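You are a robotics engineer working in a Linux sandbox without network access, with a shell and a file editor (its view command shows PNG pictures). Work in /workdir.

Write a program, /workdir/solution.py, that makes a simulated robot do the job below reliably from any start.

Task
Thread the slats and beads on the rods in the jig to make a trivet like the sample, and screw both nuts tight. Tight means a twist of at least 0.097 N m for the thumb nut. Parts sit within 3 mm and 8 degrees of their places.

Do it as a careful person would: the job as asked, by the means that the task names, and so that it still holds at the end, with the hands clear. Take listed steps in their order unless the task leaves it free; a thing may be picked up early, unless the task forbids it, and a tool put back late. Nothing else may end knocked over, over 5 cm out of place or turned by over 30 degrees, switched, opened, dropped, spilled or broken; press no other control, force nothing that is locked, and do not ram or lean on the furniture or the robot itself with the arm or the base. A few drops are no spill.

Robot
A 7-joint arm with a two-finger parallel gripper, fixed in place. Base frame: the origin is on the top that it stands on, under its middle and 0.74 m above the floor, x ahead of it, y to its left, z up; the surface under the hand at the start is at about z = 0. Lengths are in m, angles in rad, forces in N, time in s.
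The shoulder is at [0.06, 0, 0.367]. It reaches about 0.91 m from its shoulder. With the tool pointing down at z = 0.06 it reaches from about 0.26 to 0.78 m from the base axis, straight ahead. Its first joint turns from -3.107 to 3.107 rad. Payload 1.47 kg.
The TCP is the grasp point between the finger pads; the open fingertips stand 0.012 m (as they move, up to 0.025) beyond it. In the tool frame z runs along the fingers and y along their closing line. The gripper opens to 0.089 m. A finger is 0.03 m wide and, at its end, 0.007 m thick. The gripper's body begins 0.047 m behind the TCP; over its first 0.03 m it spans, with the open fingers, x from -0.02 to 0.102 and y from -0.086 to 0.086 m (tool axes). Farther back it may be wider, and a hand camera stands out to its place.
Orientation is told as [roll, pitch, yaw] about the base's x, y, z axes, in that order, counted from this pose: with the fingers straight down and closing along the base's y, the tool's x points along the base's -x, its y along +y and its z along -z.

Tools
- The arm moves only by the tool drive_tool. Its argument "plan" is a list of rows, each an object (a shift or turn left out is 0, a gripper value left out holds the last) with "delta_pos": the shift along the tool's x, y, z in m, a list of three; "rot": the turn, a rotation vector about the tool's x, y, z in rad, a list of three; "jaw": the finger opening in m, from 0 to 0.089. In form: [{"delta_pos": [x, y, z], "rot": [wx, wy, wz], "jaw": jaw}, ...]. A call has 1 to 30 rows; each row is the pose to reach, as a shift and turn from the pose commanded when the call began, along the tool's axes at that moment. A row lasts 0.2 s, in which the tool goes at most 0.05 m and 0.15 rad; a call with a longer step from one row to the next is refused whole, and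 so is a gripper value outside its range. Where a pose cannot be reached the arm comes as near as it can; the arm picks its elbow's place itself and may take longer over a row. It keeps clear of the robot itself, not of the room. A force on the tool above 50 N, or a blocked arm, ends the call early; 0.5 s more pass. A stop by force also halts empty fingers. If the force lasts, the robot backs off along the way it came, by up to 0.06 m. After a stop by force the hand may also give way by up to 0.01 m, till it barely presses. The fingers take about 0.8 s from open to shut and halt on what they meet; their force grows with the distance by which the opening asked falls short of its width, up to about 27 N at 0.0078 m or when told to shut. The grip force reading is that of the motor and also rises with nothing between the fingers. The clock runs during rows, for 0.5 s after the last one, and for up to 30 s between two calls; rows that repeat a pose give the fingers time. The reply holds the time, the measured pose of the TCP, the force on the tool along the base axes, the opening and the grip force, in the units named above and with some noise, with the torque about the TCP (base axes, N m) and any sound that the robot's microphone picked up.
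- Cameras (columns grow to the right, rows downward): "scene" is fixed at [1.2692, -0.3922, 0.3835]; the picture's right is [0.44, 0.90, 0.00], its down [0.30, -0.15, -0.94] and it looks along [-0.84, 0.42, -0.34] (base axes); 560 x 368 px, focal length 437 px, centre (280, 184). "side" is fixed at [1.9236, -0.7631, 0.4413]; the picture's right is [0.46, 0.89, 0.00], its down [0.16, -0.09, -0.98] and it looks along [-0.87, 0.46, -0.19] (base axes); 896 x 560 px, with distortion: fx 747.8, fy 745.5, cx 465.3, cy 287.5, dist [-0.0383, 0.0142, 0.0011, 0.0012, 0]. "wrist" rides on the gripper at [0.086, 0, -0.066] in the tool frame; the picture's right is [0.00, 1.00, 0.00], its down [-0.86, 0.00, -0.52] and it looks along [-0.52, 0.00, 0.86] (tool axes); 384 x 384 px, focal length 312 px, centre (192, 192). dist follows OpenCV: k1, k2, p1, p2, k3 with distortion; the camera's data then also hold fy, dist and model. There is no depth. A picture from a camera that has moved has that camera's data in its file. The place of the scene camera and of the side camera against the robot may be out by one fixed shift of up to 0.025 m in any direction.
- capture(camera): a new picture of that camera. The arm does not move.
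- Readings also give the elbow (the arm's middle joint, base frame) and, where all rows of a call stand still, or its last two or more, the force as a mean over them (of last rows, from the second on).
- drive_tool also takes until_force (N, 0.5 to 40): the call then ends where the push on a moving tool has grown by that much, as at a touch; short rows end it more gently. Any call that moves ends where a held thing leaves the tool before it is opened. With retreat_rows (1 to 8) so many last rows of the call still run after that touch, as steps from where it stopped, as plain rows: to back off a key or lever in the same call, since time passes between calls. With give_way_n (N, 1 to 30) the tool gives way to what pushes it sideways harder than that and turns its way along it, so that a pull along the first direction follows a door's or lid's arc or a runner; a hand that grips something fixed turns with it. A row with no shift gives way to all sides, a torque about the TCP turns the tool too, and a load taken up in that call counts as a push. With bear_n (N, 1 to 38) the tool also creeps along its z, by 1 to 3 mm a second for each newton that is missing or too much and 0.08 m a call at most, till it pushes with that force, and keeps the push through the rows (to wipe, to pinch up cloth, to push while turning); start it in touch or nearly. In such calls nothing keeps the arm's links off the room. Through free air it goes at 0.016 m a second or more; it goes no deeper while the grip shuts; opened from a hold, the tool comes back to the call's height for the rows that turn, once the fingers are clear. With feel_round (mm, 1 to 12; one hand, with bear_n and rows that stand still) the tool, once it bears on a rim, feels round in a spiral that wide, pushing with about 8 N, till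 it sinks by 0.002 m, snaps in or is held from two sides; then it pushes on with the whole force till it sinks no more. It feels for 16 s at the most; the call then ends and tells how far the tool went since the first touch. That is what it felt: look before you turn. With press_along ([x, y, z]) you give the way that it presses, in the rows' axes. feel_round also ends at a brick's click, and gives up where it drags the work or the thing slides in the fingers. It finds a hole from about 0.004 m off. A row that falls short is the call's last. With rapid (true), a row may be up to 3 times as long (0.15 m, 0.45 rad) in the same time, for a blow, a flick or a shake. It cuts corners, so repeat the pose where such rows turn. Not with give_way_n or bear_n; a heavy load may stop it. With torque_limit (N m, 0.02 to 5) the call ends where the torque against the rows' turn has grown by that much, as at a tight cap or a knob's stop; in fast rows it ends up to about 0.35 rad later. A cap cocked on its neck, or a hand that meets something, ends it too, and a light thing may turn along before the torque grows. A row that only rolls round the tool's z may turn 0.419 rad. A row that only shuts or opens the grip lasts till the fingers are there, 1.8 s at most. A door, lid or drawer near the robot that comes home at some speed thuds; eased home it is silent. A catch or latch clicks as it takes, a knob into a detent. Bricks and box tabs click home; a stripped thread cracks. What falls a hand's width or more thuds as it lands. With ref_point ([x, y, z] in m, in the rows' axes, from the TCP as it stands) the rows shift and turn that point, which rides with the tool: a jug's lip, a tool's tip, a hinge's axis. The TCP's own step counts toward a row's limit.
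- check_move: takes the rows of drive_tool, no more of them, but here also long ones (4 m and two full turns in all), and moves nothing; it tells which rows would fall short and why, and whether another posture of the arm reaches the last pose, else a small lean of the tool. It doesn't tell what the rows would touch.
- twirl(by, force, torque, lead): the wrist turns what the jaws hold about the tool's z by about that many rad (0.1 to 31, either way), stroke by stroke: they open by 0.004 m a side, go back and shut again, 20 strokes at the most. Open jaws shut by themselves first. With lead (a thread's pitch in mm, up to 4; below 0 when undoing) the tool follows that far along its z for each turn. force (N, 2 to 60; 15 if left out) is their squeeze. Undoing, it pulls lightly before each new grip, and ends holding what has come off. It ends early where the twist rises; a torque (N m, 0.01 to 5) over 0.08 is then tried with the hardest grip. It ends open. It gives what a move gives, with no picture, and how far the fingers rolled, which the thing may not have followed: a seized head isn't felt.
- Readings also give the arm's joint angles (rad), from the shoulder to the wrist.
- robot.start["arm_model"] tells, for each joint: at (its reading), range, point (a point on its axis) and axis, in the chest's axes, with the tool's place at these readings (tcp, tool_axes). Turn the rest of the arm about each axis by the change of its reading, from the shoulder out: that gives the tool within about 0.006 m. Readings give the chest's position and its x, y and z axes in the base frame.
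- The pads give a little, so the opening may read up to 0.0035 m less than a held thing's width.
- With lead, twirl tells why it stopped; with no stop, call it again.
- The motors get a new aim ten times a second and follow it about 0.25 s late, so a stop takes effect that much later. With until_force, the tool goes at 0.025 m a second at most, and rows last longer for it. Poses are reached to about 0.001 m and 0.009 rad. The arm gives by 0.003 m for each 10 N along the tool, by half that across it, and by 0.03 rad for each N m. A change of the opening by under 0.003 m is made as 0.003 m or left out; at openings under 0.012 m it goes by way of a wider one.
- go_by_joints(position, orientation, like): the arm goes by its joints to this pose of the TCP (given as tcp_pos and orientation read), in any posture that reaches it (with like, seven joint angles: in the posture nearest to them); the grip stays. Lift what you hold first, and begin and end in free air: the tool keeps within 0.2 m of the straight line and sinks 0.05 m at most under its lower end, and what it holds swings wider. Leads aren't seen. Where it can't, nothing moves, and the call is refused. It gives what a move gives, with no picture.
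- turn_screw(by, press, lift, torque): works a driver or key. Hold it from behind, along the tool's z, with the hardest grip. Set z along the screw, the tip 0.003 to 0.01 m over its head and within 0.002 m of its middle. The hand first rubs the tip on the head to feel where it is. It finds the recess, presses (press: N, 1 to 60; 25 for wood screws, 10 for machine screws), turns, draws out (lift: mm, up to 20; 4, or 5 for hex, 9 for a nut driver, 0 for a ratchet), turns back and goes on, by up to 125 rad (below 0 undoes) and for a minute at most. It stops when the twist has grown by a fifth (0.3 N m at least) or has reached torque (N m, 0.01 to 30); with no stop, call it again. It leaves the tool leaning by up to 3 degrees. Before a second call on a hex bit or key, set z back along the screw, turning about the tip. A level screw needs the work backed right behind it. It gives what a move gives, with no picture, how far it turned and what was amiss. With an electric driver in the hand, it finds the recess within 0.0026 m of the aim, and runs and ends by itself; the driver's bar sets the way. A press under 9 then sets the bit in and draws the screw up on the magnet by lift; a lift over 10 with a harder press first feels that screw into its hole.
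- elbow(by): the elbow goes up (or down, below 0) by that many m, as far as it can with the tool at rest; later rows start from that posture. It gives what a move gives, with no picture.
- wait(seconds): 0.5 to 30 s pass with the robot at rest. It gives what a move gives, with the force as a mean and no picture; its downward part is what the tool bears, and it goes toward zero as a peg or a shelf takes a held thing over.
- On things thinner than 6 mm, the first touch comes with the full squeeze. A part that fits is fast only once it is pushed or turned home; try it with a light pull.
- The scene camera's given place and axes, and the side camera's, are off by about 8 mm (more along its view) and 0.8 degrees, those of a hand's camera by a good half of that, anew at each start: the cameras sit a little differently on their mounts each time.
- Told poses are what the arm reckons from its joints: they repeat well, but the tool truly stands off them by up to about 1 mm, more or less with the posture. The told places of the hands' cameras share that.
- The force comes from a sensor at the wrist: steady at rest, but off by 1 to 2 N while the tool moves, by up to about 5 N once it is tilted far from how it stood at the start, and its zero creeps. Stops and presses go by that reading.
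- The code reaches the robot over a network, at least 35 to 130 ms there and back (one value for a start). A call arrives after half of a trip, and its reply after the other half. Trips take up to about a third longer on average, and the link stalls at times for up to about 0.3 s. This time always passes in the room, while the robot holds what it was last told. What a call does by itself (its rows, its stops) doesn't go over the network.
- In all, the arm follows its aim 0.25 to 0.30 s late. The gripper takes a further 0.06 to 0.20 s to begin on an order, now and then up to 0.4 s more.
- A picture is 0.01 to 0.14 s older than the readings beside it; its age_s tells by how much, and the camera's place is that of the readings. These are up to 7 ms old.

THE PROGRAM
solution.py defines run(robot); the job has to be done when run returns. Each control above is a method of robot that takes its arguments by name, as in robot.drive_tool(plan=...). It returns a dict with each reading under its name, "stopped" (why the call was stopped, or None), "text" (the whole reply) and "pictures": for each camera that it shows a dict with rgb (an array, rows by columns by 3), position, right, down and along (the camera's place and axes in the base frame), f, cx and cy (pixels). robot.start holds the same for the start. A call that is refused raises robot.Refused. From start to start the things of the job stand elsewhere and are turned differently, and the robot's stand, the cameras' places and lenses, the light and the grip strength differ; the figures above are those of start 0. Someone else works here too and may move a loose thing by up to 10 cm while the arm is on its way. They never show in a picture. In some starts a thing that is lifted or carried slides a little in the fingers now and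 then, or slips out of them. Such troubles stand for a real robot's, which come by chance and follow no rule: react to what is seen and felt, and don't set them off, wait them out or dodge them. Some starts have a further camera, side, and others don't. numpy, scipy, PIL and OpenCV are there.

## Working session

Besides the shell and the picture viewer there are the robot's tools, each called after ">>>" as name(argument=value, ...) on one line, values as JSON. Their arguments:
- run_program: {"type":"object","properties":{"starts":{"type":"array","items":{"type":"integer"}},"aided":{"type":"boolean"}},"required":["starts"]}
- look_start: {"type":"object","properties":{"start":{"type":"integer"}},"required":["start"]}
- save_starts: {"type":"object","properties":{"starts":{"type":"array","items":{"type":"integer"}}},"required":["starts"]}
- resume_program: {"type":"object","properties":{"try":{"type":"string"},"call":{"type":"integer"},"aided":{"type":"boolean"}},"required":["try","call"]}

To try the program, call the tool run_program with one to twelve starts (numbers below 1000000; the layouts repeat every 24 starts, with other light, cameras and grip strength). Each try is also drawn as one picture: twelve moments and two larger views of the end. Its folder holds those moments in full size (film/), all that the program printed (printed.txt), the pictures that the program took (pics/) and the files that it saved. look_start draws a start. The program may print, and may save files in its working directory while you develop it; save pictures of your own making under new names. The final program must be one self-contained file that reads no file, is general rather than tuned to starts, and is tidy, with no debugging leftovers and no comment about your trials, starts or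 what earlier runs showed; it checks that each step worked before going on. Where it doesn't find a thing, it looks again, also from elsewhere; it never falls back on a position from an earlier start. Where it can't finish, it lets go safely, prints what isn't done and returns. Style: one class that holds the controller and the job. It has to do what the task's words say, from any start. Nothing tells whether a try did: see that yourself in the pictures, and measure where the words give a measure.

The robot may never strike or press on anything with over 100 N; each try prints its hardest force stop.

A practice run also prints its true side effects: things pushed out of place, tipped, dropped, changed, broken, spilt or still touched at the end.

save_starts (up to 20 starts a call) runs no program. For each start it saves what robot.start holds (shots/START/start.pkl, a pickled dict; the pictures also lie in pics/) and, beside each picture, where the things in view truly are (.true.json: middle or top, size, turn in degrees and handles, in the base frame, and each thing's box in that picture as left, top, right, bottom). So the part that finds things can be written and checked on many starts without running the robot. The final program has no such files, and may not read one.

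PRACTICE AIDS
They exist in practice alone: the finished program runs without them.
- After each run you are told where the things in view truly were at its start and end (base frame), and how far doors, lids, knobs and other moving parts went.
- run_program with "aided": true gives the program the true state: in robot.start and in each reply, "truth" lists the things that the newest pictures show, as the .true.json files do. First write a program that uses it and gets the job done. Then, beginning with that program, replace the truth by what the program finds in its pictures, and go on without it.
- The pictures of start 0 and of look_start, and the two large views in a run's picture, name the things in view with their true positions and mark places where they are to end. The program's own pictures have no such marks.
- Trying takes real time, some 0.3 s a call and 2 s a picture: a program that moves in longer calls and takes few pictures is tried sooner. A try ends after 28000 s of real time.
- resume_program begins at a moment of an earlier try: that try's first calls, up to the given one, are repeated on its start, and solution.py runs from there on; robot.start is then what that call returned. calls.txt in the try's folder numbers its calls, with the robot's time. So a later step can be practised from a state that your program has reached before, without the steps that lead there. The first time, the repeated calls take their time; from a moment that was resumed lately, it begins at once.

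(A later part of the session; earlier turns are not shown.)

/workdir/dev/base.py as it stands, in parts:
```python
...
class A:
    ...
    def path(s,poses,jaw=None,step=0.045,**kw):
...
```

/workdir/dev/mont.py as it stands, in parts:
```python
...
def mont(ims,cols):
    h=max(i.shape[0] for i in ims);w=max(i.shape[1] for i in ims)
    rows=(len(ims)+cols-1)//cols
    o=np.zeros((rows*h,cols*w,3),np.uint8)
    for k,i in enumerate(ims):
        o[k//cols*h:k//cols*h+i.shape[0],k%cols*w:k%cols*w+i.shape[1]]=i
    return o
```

```bash
cd /workdir; md5sum solution.py; wc solution.py; ls runs | grep ^024; ls runs/024_start101; ls runs/024_start101/film; head -30 runs/024_start101/calls.txt; cat dev/mont.py
```

```text
fd4d1e607006a7868aa2b3faed840bd9  solution.py
 1538  9785 80509 solution.py
024_start101
024_start102
024_start103
024_start106
024_start108
024_start109
024_start111
024_start113
024_start114
024_start118
024_start122
024_start123
calls.txt
film
film.png
pics
printed.txt
solution.py
00_0s.png
01_38s.png
02_92s.png
03_138s.png
04_214s.png
05_297s.png
06_455s.png
07_630s.png
08_787s.png
09_925s.png
10_1144s.png
11_1319s.png
1 1.7 s drive_tool
2 5.5 s go_by_joints
3 5.7 s capture
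4 7.7 s drive_tool
5 10.1 s go_by_joints
6 13.4 s drive_tool
7 13.6 s capture
8 15.5 s drive_tool
9 17.0 s go_by_joints
10 18.7 s drive_tool
11 18.8 s capture
12 20.5 s drive_tool
13 22.8 s go_by_joints
14 25.3 s drive_tool
15 25.4 s capture
16 27.0 s go_by_joints
17 27.1 s capture
18 29.4 s go_by_joints
19 29.7 s capture
20 31.8 s go_by_joints
21 31.9 s capture
22 33.2 s go_by_joints
23 33.3 s capture
24 35.2 s go_by_joints
25 35.4 s capture
26 37.9 s go_by_joints
27 38.0 s capture
28 39.5 s go_by_joints
29 39.6 s capture
30 41.4 s go_by_joints
import cv2,numpy as np,sys
def mont(ims,cols):
    h=max(i.shape[0] for i in ims);w=max(i.shape[1] for i in ims)
    rows=(len(ims)+cols-1)//cols
    o=np.zeros((rows*h,cols*w,3),np.uint8)
    for k,i in enumerate(ims):
        o[k//cols*h:k//cols*h+i.shape[0],k%cols*w:k%cols*w+i.shape[1]]=i
    return o
```

```bash
cd /workdir; for d in runs/024_*; do echo "== $d"; cat $d/printed.txt; wc -l $d/calls.txt; grep -ciE "thud" $d/calls.txt; grep -ciE "left the tool|leaves" $d/calls.txt; done
```

```text
== runs/024_start101
A nut is tight, with a twist of 0.160 N m.
A nut is tight, with a twist of 0.160 N m.
The trivet is built and both nuts are tight.
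783 runs/024_start101/calls.txt
0
0
== runs/024_start102
A nut is tight, with a twist of 0.158 N m.
A nut is tight, with a twist of 0.158 N m.
The trivet is built and both nuts are tight.
979 runs/024_start102/calls.txt
0
0
== runs/024_start103
A nut is tight, with a twist of 0.160 N m.
A nut is tight, with a twist of 0.170 N m.
The trivet is built and both nuts are tight.
765 runs/024_start103/calls.txt
0
0
== runs/024_start106
Looking again: the sample was not found.
A nut is tight, with a twist of 0.155 N m.
A nut is tight, with a twist of 0.178 N m.
The trivet is built and both nuts are tight.
1101 runs/024_start106/calls.txt
0
0
== runs/024_start108
A nut is tight, with a twist of 0.125 N m.
A nut is tight, with a twist of 0.128 N m.
The trivet is built and both nuts are tight.
916 runs/024_start108/calls.txt
0
0
== runs/024_start109
A nut is tight, with a twist of 0.150 N m.
A nut is tight, with a twist of 0.173 N m.
The trivet is built and both nuts are tight.
942 runs/024_start109/calls.txt
0
0
== runs/024_start111
A nut is tight, with a twist of 0.160 N m.
A nut is tight, with a twist of 0.165 N m.
The trivet is built and both nuts are tight.
867 runs/024_start111/calls.txt
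0
0
== runs/024_start113
A nut is tight, with a twist of 0.175 N m.
A nut is tight, with a twist of 0.173 N m.
The trivet is built and both nuts are tight.
829 runs/024_start113/calls.txt
0
0
== runs/024_start114
A nut is tight, with a twist of 0.220 N m.
A nut is tight, with a twist of 0.160 N m.
The trivet is built and both nuts are tight.
992 runs/024_start114/calls.txt
0
0
== runs/024_start118
A nut is tight, with a twist of 0.163 N m.
A nut is tight, with a twist of 0.163 N m.
The trivet is built and both nuts are tight.
848 runs/024_start118/calls.txt
0
0
== runs/024_start122
A nut is tight, with a twist of 0.140 N m.
A nut is tight, with a twist of 0.130 N m.
The trivet is built and both nuts are tight.
923 runs/024_start122/calls.txt
0
0
== runs/024_start123
A nut is tight, with a twist of 0.163 N m.
A nut is tight, with a twist of 0.185 N m.
The trivet is built and both nuts are tight.
803 runs/024_start123/calls.txt
0
0
```

```bash
cd /workdir; cat > /tmp/m24.py <<'E'
import sys,glob,cv2,numpy as np
sys.path.insert(0,'dev')
from mont import mont
ds=sorted(glob.glob('runs/024_*'))
for d in ds[:1]:
    print(cv2.imread(d+'/film.png').shape,[cv2.imread(f).shape for f in sorted(glob.glob(d+'/film/*'))][-1])
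    print(sorted(glob.glob(d+'/pics/*.png'))[-6:])
E
python3 /tmp/m24.py
```

```text
(1000, 1280, 3) (400, 640, 3)
['runs/024_start101/pics/753_wrist.png', 'runs/024_start101/pics/761_wrist.png', 'runs/024_start101/pics/768_wrist.png', 'runs/024_start101/pics/776_wrist.png', 'runs/024_start101/pics/783_wrist.png', 'runs/024_start101/pics/790_wrist.png']
```

View /workdir/runs/024_start106/film.png

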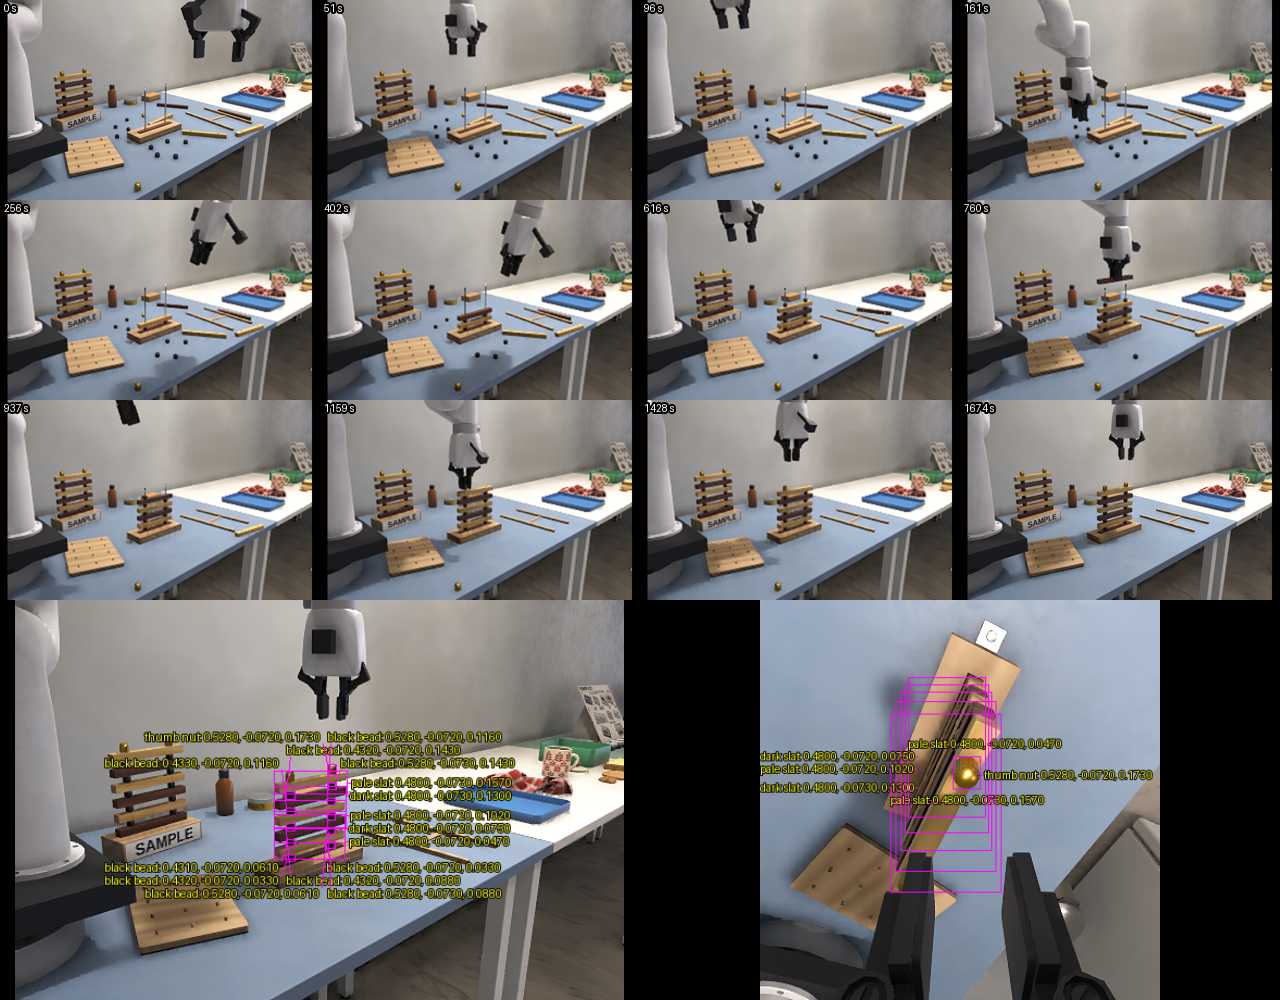

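```bash
cd /workdir; cat > /tmp/m24.py <<'E'
import sys,glob,cv2,numpy as np
sys.path.insert(0,'dev')
from mont import mont
tag=sys.argv[1]
ds=sorted(glob.glob('runs/%s_*'%tag))
ims=[]
for d in ds:
    im=cv2.imread(sorted(glob.glob(d+'/film/*'))[-1])
    cv2.putText(im,d[-8:],(5,20),0,0.6,(0,255,255),2)
    ims.append(im)
cv2.imwrite('/tmp/endA.png',mont(ims[:6],2))
cv2.imwrite('/tmp/endB.png',mont(ims[6:],2))
E
python3 /tmp/m24.py 024
```

```text
(no output)
```

View /tmp/endA.png

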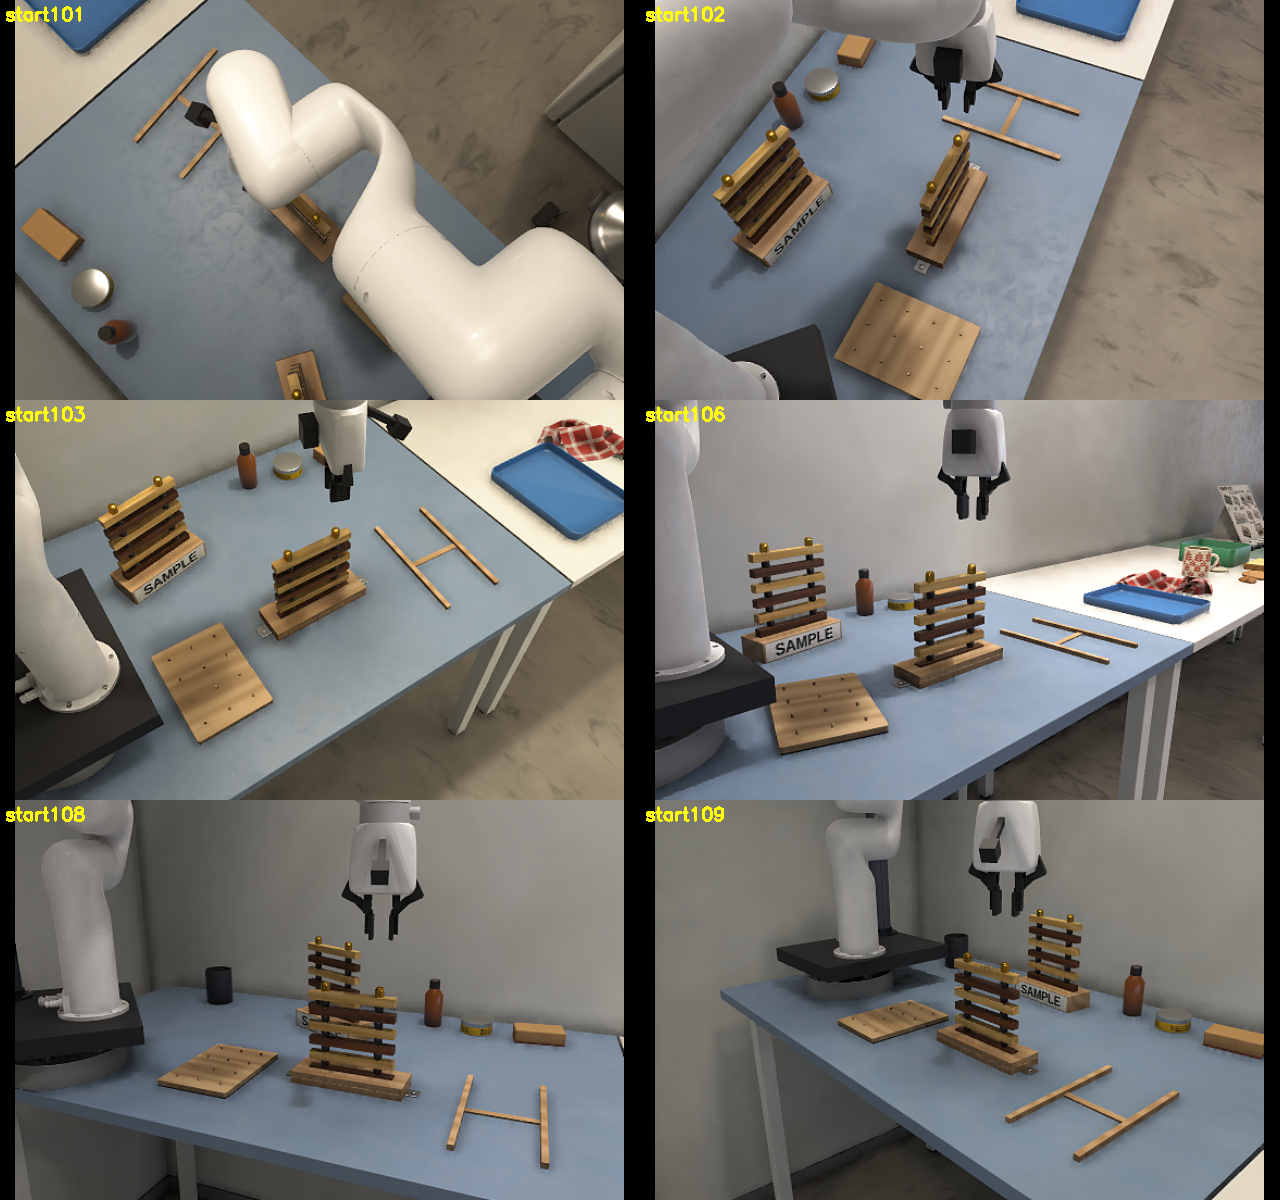

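View /tmp/endB.png

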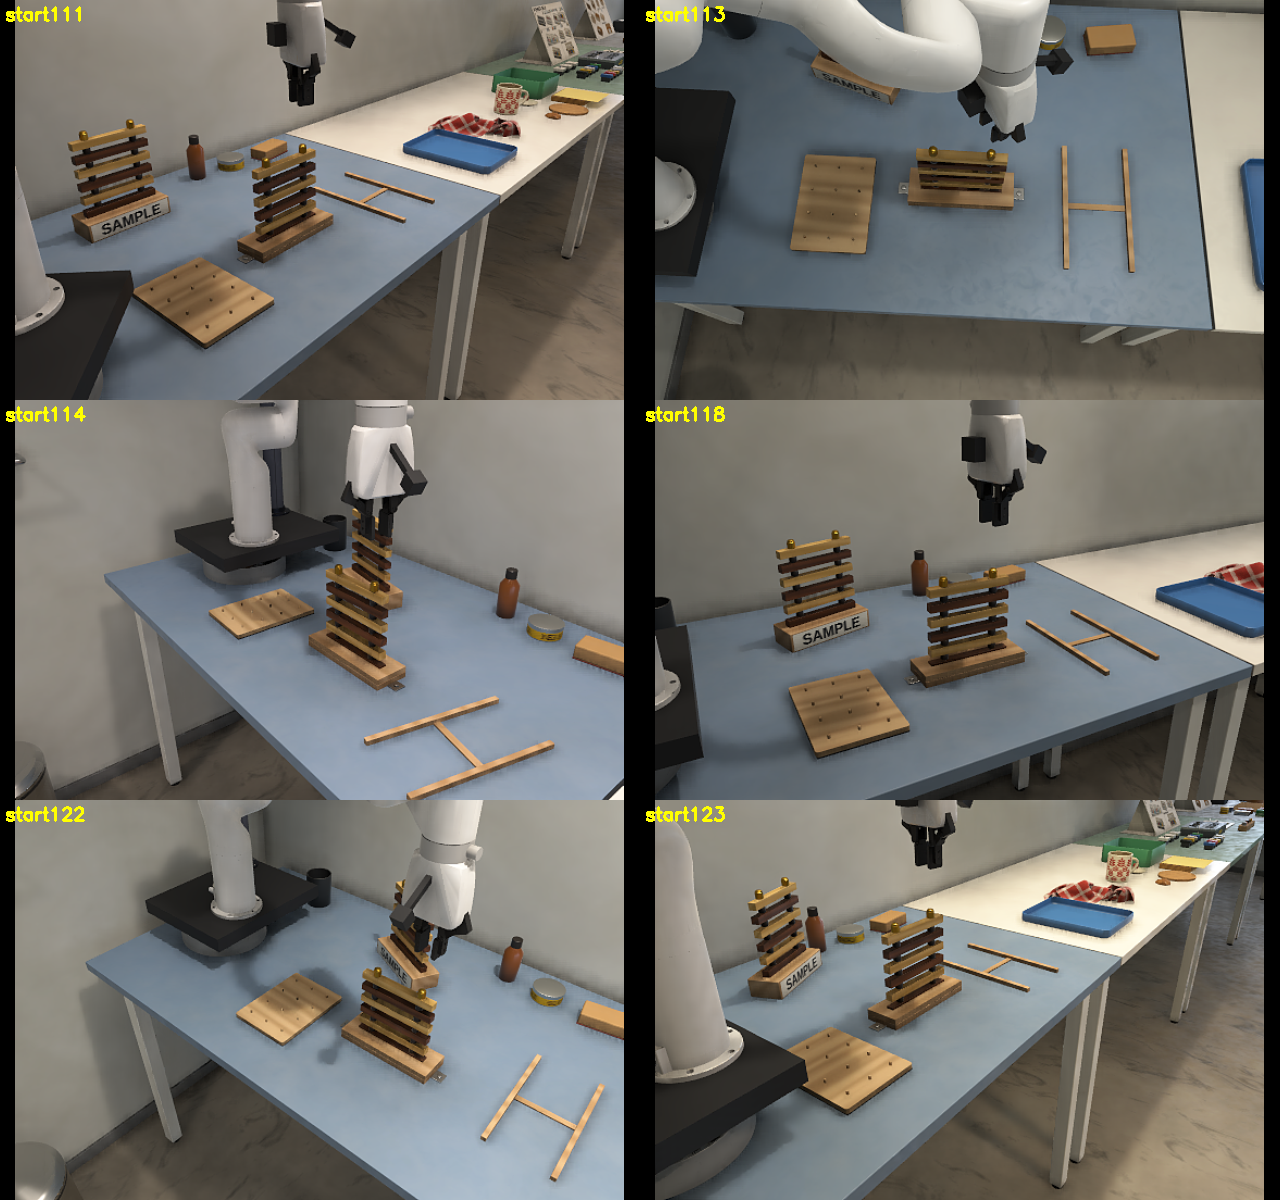

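```bash
cd /workdir; python3 - <<'E'
import sys,glob,cv2
sys.path.insert(0,'dev')
from mont import mont
fs=sorted(glob.glob('runs/024_start101/pics/*_wrist.png'),key=lambda f:int(f.split('/')[-1].split('_')[0]))[-6:]
cv2.imwrite('/tmp/w101.png',mont([cv2.imread(f) for f in fs],3))
E
sed -n 1,420p solution.py
```

```text
"""Build a trivet: thread beads and slats on the jig's two rods and screw on the nuts.

The scene camera only tells on which side the table is. All measuring is done
with the wrist camera, whose mount is first calibrated on the beads. Each part is
measured from close by, gripped, checked in the hand, lowered on its rod under a
force guard and then seen or felt to be seated. Parts that lie awkwardly are first
set down upright on a clear spot, and one that is lost is searched for. The nuts
are turned till the wrist's torque sensor shows that they are tight.
Units are m, rad and N, in the base frame.
"""
from itertools import product
from types import SimpleNamespace as Record

import cv2
import numpy as np
from scipy import ndimage
from scipy.optimize import least_squares
from scipy.spatial import KDTree
from scipy.spatial.transform import Rotation

UP = np.array([0.0, 0.0, 1.0])
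CIRCLE = np.array([[np.cos(angle), np.sin(angle), 0] for angle in np.arange(24) * np.pi / 12])
QUARTER_TURNS = Rotation.create_group("O").as_matrix()

# The robot.
SHOULDER = np.array([0.06, 0.0, 0.0])
WRIST = (0.2468, 0.0761)  # the wrist's centre: behind the TCP and beside the tool's axis
REACH = (0.15, 0.6485)  # from the shoulder to the wrist's centre
MAST = -0.95  # the first joint's angle at which the upper arm leans back toward the mast
ZERO_ORIENTATION = np.diag([-1.0, 1.0, -1.0])
CAMERA_PLACE = np.array([0.0865, 0.0, -0.0661])
CAMERA_TILT = np.arcsin(0.517)
CAMERA_AXES = Rotation.from_euler("zy", [np.pi / 2, -CAMERA_TILT]).as_matrix()
TIP = 0.025  # nearly shut fingertips, beyond the TCP
WIDE = 0.089
HAND_BOXES = np.array([  # lower and upper corners in tool axes
    [[-0.024, -0.052, -0.075], [0.036, 0.052, -0.047]],
    [[-0.038, -0.060, -0.150], [0.038, 0.060, -0.075]],
    [[-0.055, -0.020, -0.120], [-0.030, 0.020, -0.075]],
    [[0.068, -0.015, -0.088], [0.105, 0.015, -0.052]],
    [[0.030, -0.008, -0.125], [0.080, 0.008, -0.075]],
    [[-0.045, -0.045, -0.300], [0.045, 0.045, -0.150]]])
PLATE = np.array([[-0.14, -0.13, 0.06], [0.14, 0.25, 0.10]])

# The kit. Round parts are given by their outline: (radius, height from the middle).
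SLAT = np.array([0.153, 0.016, 0.015])
PROFILE = {
    "bead": [(0.0050, -0.0063), (0.0062, -0.0050), (0.0069, -0.0015), (0.0069, 0.0015),
             (0.0062, 0.0050), (0.0050, 0.0063)],
    "nut": [(0.0075, -0.0086), (0.0075, 0.0025), (0.0063, 0.0058), (0.003, 0.008), (0.001, 0.0086)]}
HEIGHT = {"bead": 0.0126, "nut": 0.0172, "pale": SLAT[2], "dark": SLAT[2]}
WIDTH = {"bead": 0.014, "nut": 0.015, "pale": SLAT[1], "dark": SLAT[1]}
JIG = np.array([0.200, 0.070, 0.022])
FIRST_SLAT_TOP = 0.0265
ROD_OFFSET = 0.048
HOLE_RADIUS = 0.0030
ROD_RADIUS = 0.002
ROD_TOP = 0.174
THREAD_PITCH = 0.0008
TIGHT = 0.097  # N m
NUT_GRIP = 0.020  # the TCP stands this far above the middle of a nut that it turns
STROKE = 5.2  # the wrist's turn between two grips on a nut
SAMPLE_TOP = 0.189  # height of the sample's top slat
SAMPLE_BOXES = np.array([[[-0.091, -0.031, 0], [0.091, 0.031, 0.041]],
                         [[-0.078, -0.010, 0], [0.078, 0.010, 0.211]]])
ORDER = ("pale", "dark", "pale", "dark", "pale")  # the sample's slats, each on two beads
BOARD_TOP = 0.012  # the peg board
RAIL_TOP = 0.010  # the rack
BEND = 0.12  # a slanting way to or from the table turns upright at this height
CRUISE = 0.26  # above this height the hand is clear of everything
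LOW = 0.045  # parts are carried at this height where nothing is in the way


def turn(vector):
    """Rotation matrix of a rotation vector."""
    return cv2.Rodrigues(np.asarray(vector, float))[0]


def turn_vector(matrix):
    return Rotation.from_matrix(matrix).as_rotvec()


def wrap(angle):
    return (angle + np.pi) % (2 * np.pi) - np.pi


def bearing(vector):
    return np.arctan2(vector[1], vector[0])


def norm(vector):
    return np.linalg.norm(vector, axis=-1)


def hand(heading, pitch=0.0, roll=0.0):
    """Tool axes with the camera toward heading; pitch swings the fingertips that way."""
    return (turn(heading * UP) @ turn([roll, 0, 0]) @ turn([0, -pitch, 0])
            @ np.diag([1.0, -1.0, -1.0]))


def lattice(low, high, step):
    """Points that fill a box, its corners included."""
    axes = [np.linspace(a, b, int(np.ceil((b - a) / step)) + 1) for a, b in zip(low, high)]
    return np.stack(np.meshgrid(*axes, indexing="ij"), -1).reshape(-1, 3)


def probe(image, pixels, method=cv2.INTER_LINEAR):
    """Values of an image at a two-dimensional array of pixel places; 0 outside."""
    pixels = np.asarray(pixels, np.float32)
    return cv2.remap(np.asarray(image, np.float32), pixels[..., 0], pixels[..., 1], method)


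class TrivetMaker:
    """Controller and job. A part is a record of its kind, middle c and axes R."""

    def __init__(self, robot):
        self.robot = robot
        self.arm = {key: np.array(value) for key, value in robot.start["arm_model"].items()}
        self.chest = np.array(robot.start["chest position"])
        self.read(robot.start)
        self.aim = (self.p, self.R)  # the pose last commanded
        self.exit_way = UP  # the clear way up from there
        self.mount = np.zeros(6)  # the camera's shift and turn on its mount
        self.offsets = np.zeros(6)  # told camera places against the tool's: in base and tool axes
        self.table_colour = None
        self.wood_hue = 0.58
        self.jig = None
        self.sample = None
        self.rods = []
        self.scenery = np.zeros((0, 3))
        self.free_table = np.zeros((0, 3))
        self.loose = []
        self.wanted = {"bead": 2 * len(ORDER), "nut": 2, "pale": ORDER.count("pale"),
                       "dark": ORDER.count("dark")}
        self.failures = []  # places where a pick went wrong
        self.barred = []  # poses that the arm could not get to
        self.searches = 0
        self.held = None  # the part in the fingers, in tool axes
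        self.deck = FIRST_SLAT_TOP  # height of the stack's top slat
        self.stack = [self.deck, self.deck]  # height reached on each rod

    # ------------------------------------------------------------------ motion

    def read(self, reply):
        self.p = np.array(reply["tcp_pos"])
        self.R = Rotation.from_euler("xyz", reply["orientation"]).as_matrix() @ ZERO_ORIENTATION
        self.joints = np.array(reply["joint angles"])
        self.gap = reply["finger_gap"]
        self.force = np.array(reply["ft_force"])
        self.reply = reply
        return reply

    def forward(self, joints):
        """Tool pose, joint axes and points on them for these joint angles."""
        R, shift, axes, points = np.eye(3), self.chest, [], []
        for axis, point, angle in zip(self.arm["axis"], self.arm["point"], joints - self.arm["at"]):
            axes.append(R @ axis)
            points.append(R @ point + shift)
            R = R @ turn(axis * angle)
            shift = points[-1] - R @ point
        return R @ self.arm["tcp"] + shift, R @ self.arm["tool_axes"].T, np.array(axes), np.array(points)

    def stretch(self, p, R):
        """Distance from the shoulder to the wrist's centre, for one or more places of the tool."""
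        x, y, z = ((SHOULDER + self.chest - p) @ R).T
        return np.hypot(np.hypot(x, y) - WRIST[1], z + WRIST[0])

    def within_reach(self, p, R):
        stretch = self.stretch(p, R)
        return REACH[0] < stretch.min() and stretch.max() < REACH[1]

    def posture(self, p, R):
        """Joint angles for a pose with the elbow up, or None where it is out of reach."""
        low, high = self.arm["range"].T + [[0.03], [-0.03]]
        low[3], low[6], high[6] = 0.47, low[6] + 0.15, high[6] - 0.15
        azimuth = bearing(p - SHOULDER)
        joints = np.array([azimuth, 0.3, 0, 1.7, 0, 1.1, wrap(azimuth - bearing(R[:, 0]))])
        for _ in range(30):
            at, axes_now, axes, points = self.forward(joints)
            error = np.r_[p - at, 0.3 * cv2.Rodrigues(R @ axes_now.T)[0][:, 0]]
            if norm(error) < 3e-4:
                return joints
            jacobian = np.vstack([np.cross(axes, at - points).T, 0.3 * axes.T])
            jacobian[:, 2] = 0
            step = jacobian.T @ np.linalg.solve(jacobian @ jacobian.T + 1e-4 * np.eye(6), error)
            joints = np.clip(joints + step * min(1, 0.4 / abs(step).max()), low, high)
        return None

    def rows(self, poses):
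        p0, R0 = self.aim
        return [{"delta_pos": (R0.T @ (p - p0)).tolist(), "rot": turn_vector(R0.T @ R).tolist()}
                for p, R in poses]

    def drive(self, waypoints, jaw=None, step=0.04, **guard):
        """Go straight from waypoint to waypoint. False if the arm stopped or fell short."""
        poses, (p0, R0) = [], self.aim
        for p, R in waypoints:
            spin = turn_vector(R0.T @ R)
            count = int(max(1, np.ceil(norm(p - p0) / step), np.ceil(norm(spin) / 0.14)))
            poses += [(p0 + (p - p0) * t, R0 @ turn(spin * t))
                      for t in np.arange(1, count + 1) / count]
            p0, R0 = p, R
        if not guard:
            poses.append(poses[-1])
        for first in range(0, len(poses), 30):
            batch = poses[first:first + 30]
            plan = self.rows(batch)
            if jaw is not None:
                plan[0]["jaw"] = jaw
            reply = self.read(self.robot.drive_tool(plan=plan, **guard))
            self.aim = batch[-1]
            if (reply["stopped"] or norm(self.p - self.aim[0]) > 0.005
                    or norm(turn_vector(self.R.T @ self.aim[1])) > 0.04):
                self.aim = (self.p, self.R)
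                return False
        return True

    def go(self, p, R=None, **options):
        return self.drive([(p, self.aim[1] if R is None else R)], **options)

    def set_jaw(self, opening):
        self.read(self.robot.drive_tool(plan=[{"jaw": opening}] * 2))

    def settle(self, p, R, tolerance=0.0005, **guard):
        """Go to a pose and take out the error that the joints' friction leaves."""
        arrived = self.go(p, R, **guard)
        for _ in range(3):
            error = p - self.p
            if not arrived or norm(error[:2]) < tolerance:
                break
            arrived = self.go(self.aim[0] + 0.7 * error)

    def underside(self, R):
        """Height of the lowest point of the hand and its load, counted from the TCP."""
        points = self.corners(0.03)
        if self.held:
            points = np.vstack([points, self.surface(self.held)])
        return (points @ R.T)[:, 2].min()

    def way_out(self, p, R, exit_way):
        """The way from p to cruising height, first along exit_way: its bend and its end."""
        bend = p + exit_way * max(0, BEND - p[2]) / exit_way[2]
        return bend, np.r_[bend[:2], max(bend[2], CRUISE - self.underside(R))]

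    def stretched(self, p, R):
        """The place moved outward till the upper arm no longer leans back, and the joints there."""
        for shift in np.arange(10) * 0.025:
            place = p + shift * turn(bearing(p - SHOULDER) * UP)[:, 0]
            joints = self.posture(place, R)
            if joints is not None and joints[1] > -0.2:
                return place, joints
        return p, self.posture(p, R)

    def swing(self, p, R):
        """Go by the joints to a pose in free air, with the elbow on top and clear of the mast."""
        place, joints = p, self.posture(p, R)
        if joints is None:
            return False
        way = np.linspace(self.joints, joints, 12)
        if ((way[:, 1] < -0.25) & (abs(way[:, 0] - MAST) < 0.8)).any():
            if self.joints[1] < -0.25:
                self.go(self.stretched(*self.aim)[0])
            place, joints = self.stretched(p, R)
        orientation = Rotation.from_matrix(R @ ZERO_ORIENTATION.T).as_euler("xyz")
        try:
            reply = self.read(self.robot.go_by_joints(
                position=place.tolist(), orientation=orientation.tolist(), like=joints.tolist()))
        except self.robot.Refused:
            way = [self.forward(angles)[:2] for angles in np.linspace(self.joints, joints, 7)[1:-1]]
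            height = max(self.p[2], p[2])
            return self.drive([(np.r_[at[:2], height], axes) for at, axes in way] + [(place, R), (p, R)])
        if reply["stopped"] or norm(self.p - place) > 0.005:
            self.aim = (self.p, self.R)
            return False
        self.aim = (place, R)
        return norm(p - place) < 0.002 or self.go(p)

    def rise(self):
        """Leave the table the way the hand came."""
        p, R = self.aim
        bend, top = self.way_out(p, R, self.exit_way)
        risen = norm(top - p) < 0.002 or self.drive([(bend, R), (top, R)])
        if risen:
            self.exit_way = UP
        return risen

    def travel(self, p, R, exit_way=UP, jaw=None):
        """Rise, cross over at cruising height and come down to a pose, at last against exit_way."""
        bend, top = self.way_out(p, R, exit_way)
        if not self.rise():
            return False
        if self.swing(top, R):
            if jaw is not None and abs(jaw - self.gap) > 0.002:
                self.set_jaw(jaw)
            self.exit_way = exit_way
            if norm(top - p) < 0.002 or self.drive([(bend, R), (p, R)]):
                return True
        if not self.reply["stopped"]:
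            self.barred.append((p, R))
        return False

    def low_way(self, p, R):
        """Poses from here to a pose that keep the held part as low as the things between allow."""
        ends = [self.posture(*self.aim), self.posture(p, R)]
        if any(joints is None for joints in ends):
            return []
        count = int(max(norm((p - self.p)[:2]) / 0.018, abs(ends[1] - ends[0]).max() / 0.11)) + 2
        poses = [self.forward(joints)[:2] for joints in np.linspace(*ends, count)]
        points, levels = self.obstacles(), []
        for at, axes in poses:
            for level in np.linspace(LOW, CRUISE, 8):
                if self.passes(np.r_[at[:2], level - self.underside(axes)], axes, points):
                    break
            levels.append(level)
        first, last = (at[2] + self.underside(axes) for at, axes in (poses[0], poses[-1]))
        levels = np.r_[first, ndimage.maximum_filter1d(levels, 5), last]
        levels = np.minimum(np.maximum.accumulate(levels), np.maximum.accumulate(levels[::-1])[::-1])
        return [(np.r_[at[:2], level - self.underside(axes)], axes)
                for (at, axes), level in zip(poses, levels[1:])] + [(p, R)]

    def carry(self, p, R, exit_way=UP):
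        """Bring the held part to a pose, keeping it low so that it comes to no harm if it slips."""
        if self.exit_way[2] < 1 and not self.go(self.way_out(*self.aim, self.exit_way)[0]):
            return False
        self.exit_way = UP
        way = self.low_way(self.way_out(p, R, exit_way)[0] if exit_way[2] < 1 else p, R)
        if way and self.drive(way):
            self.exit_way = exit_way
            return norm(way[-1][0] - p) < 0.002 or self.go(p)
        return self.holding() and self.travel(p, R, exit_way)

    # ------------------------------------------------------------------ pictures

    def look(self):
        """Take a wrist picture and return it as a view."""
        return self.view(self.robot.capture(camera="wrist")["pictures"]["wrist"])

    def view(self, picture):
        """A picture's tool pose and colour maps, the colours taken relative to the table's."""
        axes = np.column_stack([picture["right"], picture["down"], picture["along"]])
        R = Rotation.from_matrix(axes @ CAMERA_AXES.T).as_matrix()
        p = picture["position"] - R @ (CAMERA_PLACE + self.offsets[3:]) - self.offsets[:3]
        colour = np.log(cv2.GaussianBlur(picture["rgb"].astype(np.float32), (0, 0), 0.7) + 4)
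        if self.table_colour is None:
            lit = colour[colour.mean(-1) > np.log(50)]
            blue = lit[:, 2] - lit[:, 0]
            self.table_colour = np.median(lit[abs(blue - np.percentile(blue, 75)) < 0.06], 0)
        colour -= self.table_colour
        warm = colour[..., 0] - colour[..., 2]
        view = Record(p=p, R=R, reading=self.p, f=picture["f"], gap=self.gap,
                      centre=np.array([picture["cx"], picture["cy"]]) - 0.5,
                      root=np.exp(colour / 2), light=np.exp(colour.mean(-1)), warm=warm,
                      hue=(colour[..., 1] - colour[..., 2]) / np.maximum(warm, 0.2))
        view.clear = self.unhidden(view)
        return view

    def camera(self, view, mount=None):
        mount = self.mount if mount is None else mount
        return view.p + view.R @ (CAMERA_PLACE + mount[:3]), view.R @ CAMERA_AXES @ turn(mount[3:])

    def project(self, view, points, mount=None):
        place, axes = self.camera(view, mount)
        seen = (points - place) @ axes
        return view.f * seen[..., :2] / np.maximum(seen[..., 2:], 1e-3) + view.centre

    def ray(self, view, pixel):
        return self.camera(view)[1] @ np.r_[(pixel - view.centre) / view.f, 1]

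    def on_level(self, view, pixel, z):
        place, ray = self.camera(view)[0], self.ray(view, pixel)
        return place + ray * (z - place[2]) / ray[2]

    @staticmethod
    def finger_boxes(gap):
        """Boxes round the fingers in tool axes, the two fingertips first."""
        tip = np.sqrt(0.055 ** 2 - (gap / 2 - 0.009) ** 2) - 0.030
        boxes = []
        for thickness, back, front in ((0.007, 0.040, 0), (0.012, 0.040, 0.012),
                                       (0.022, 0.055, 0.034), (0.040, 0.095, 0.050)):
            for side in (-1, 1):
                inner, outer = side * gap / 2, side * (gap / 2 + thickness)
                boxes.append([[-0.015, min(inner, outer), tip - back],
                              [0.015, max(inner, outer), tip - front]])
        return np.array(boxes)

    def unhidden(self, view):
        """Mask of the pixels that the fingers do not cover."""
        mask = np.ones(view.light.shape, np.uint8)
        for low, high in self.finger_boxes(view.gap):
            pixels = self.project(view, lattice(low, high, 1.0) @ view.R.T + view.p)
            cv2.fillConvexPoly(mask, cv2.convexHull(pixels.round().astype(np.int32)), 0)
        mask[[0, -1]] = mask[:, [0, -1]] = 0
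        return cv2.erode(mask, np.ones((5, 5), np.uint8)) > 0

    def mask(self, view, kind):
        hue = view.hue - self.wood_hue
        if kind == "dark":
            return (view.warm > 0.36) & (hue < -0.085) & (view.light > 0.2)
        if kind == "pale":
            return (view.warm > 0.55) & (hue > 0.032)
        if kind == "nut":
            return (view.warm > 0.5) & (hue > 0.07)
        if kind == "wood":
            return (view.warm > 0.5) & (hue > -0.085) & (hue < 0.032)
        if kind == "table":
            return (view.warm < 0.16) & (view.light > 0.3)
        size = int(view.f * 0.03 / self.camera(view)[0][2]) | 1
        around = cv2.morphologyEx(view.light, cv2.MORPH_CLOSE, np.ones((size, size), np.uint8))
        return (view.light < 0.66 * around) & (view.hue * view.warm < 0.55)

    # ------------------------------------------------------------------ finding parts

    @staticmethod
    def shape(kind):
        """Corners of a part's outer shape in its own axes; z is along its holes."""
        if kind not in PROFILE:
            return lattice(-SLAT / 2, SLAT / 2, 1.0)
        return np.vstack([radius * CIRCLE + height * UP for radius, height in PROFILE[kind]])

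    def surface(self, part):
```

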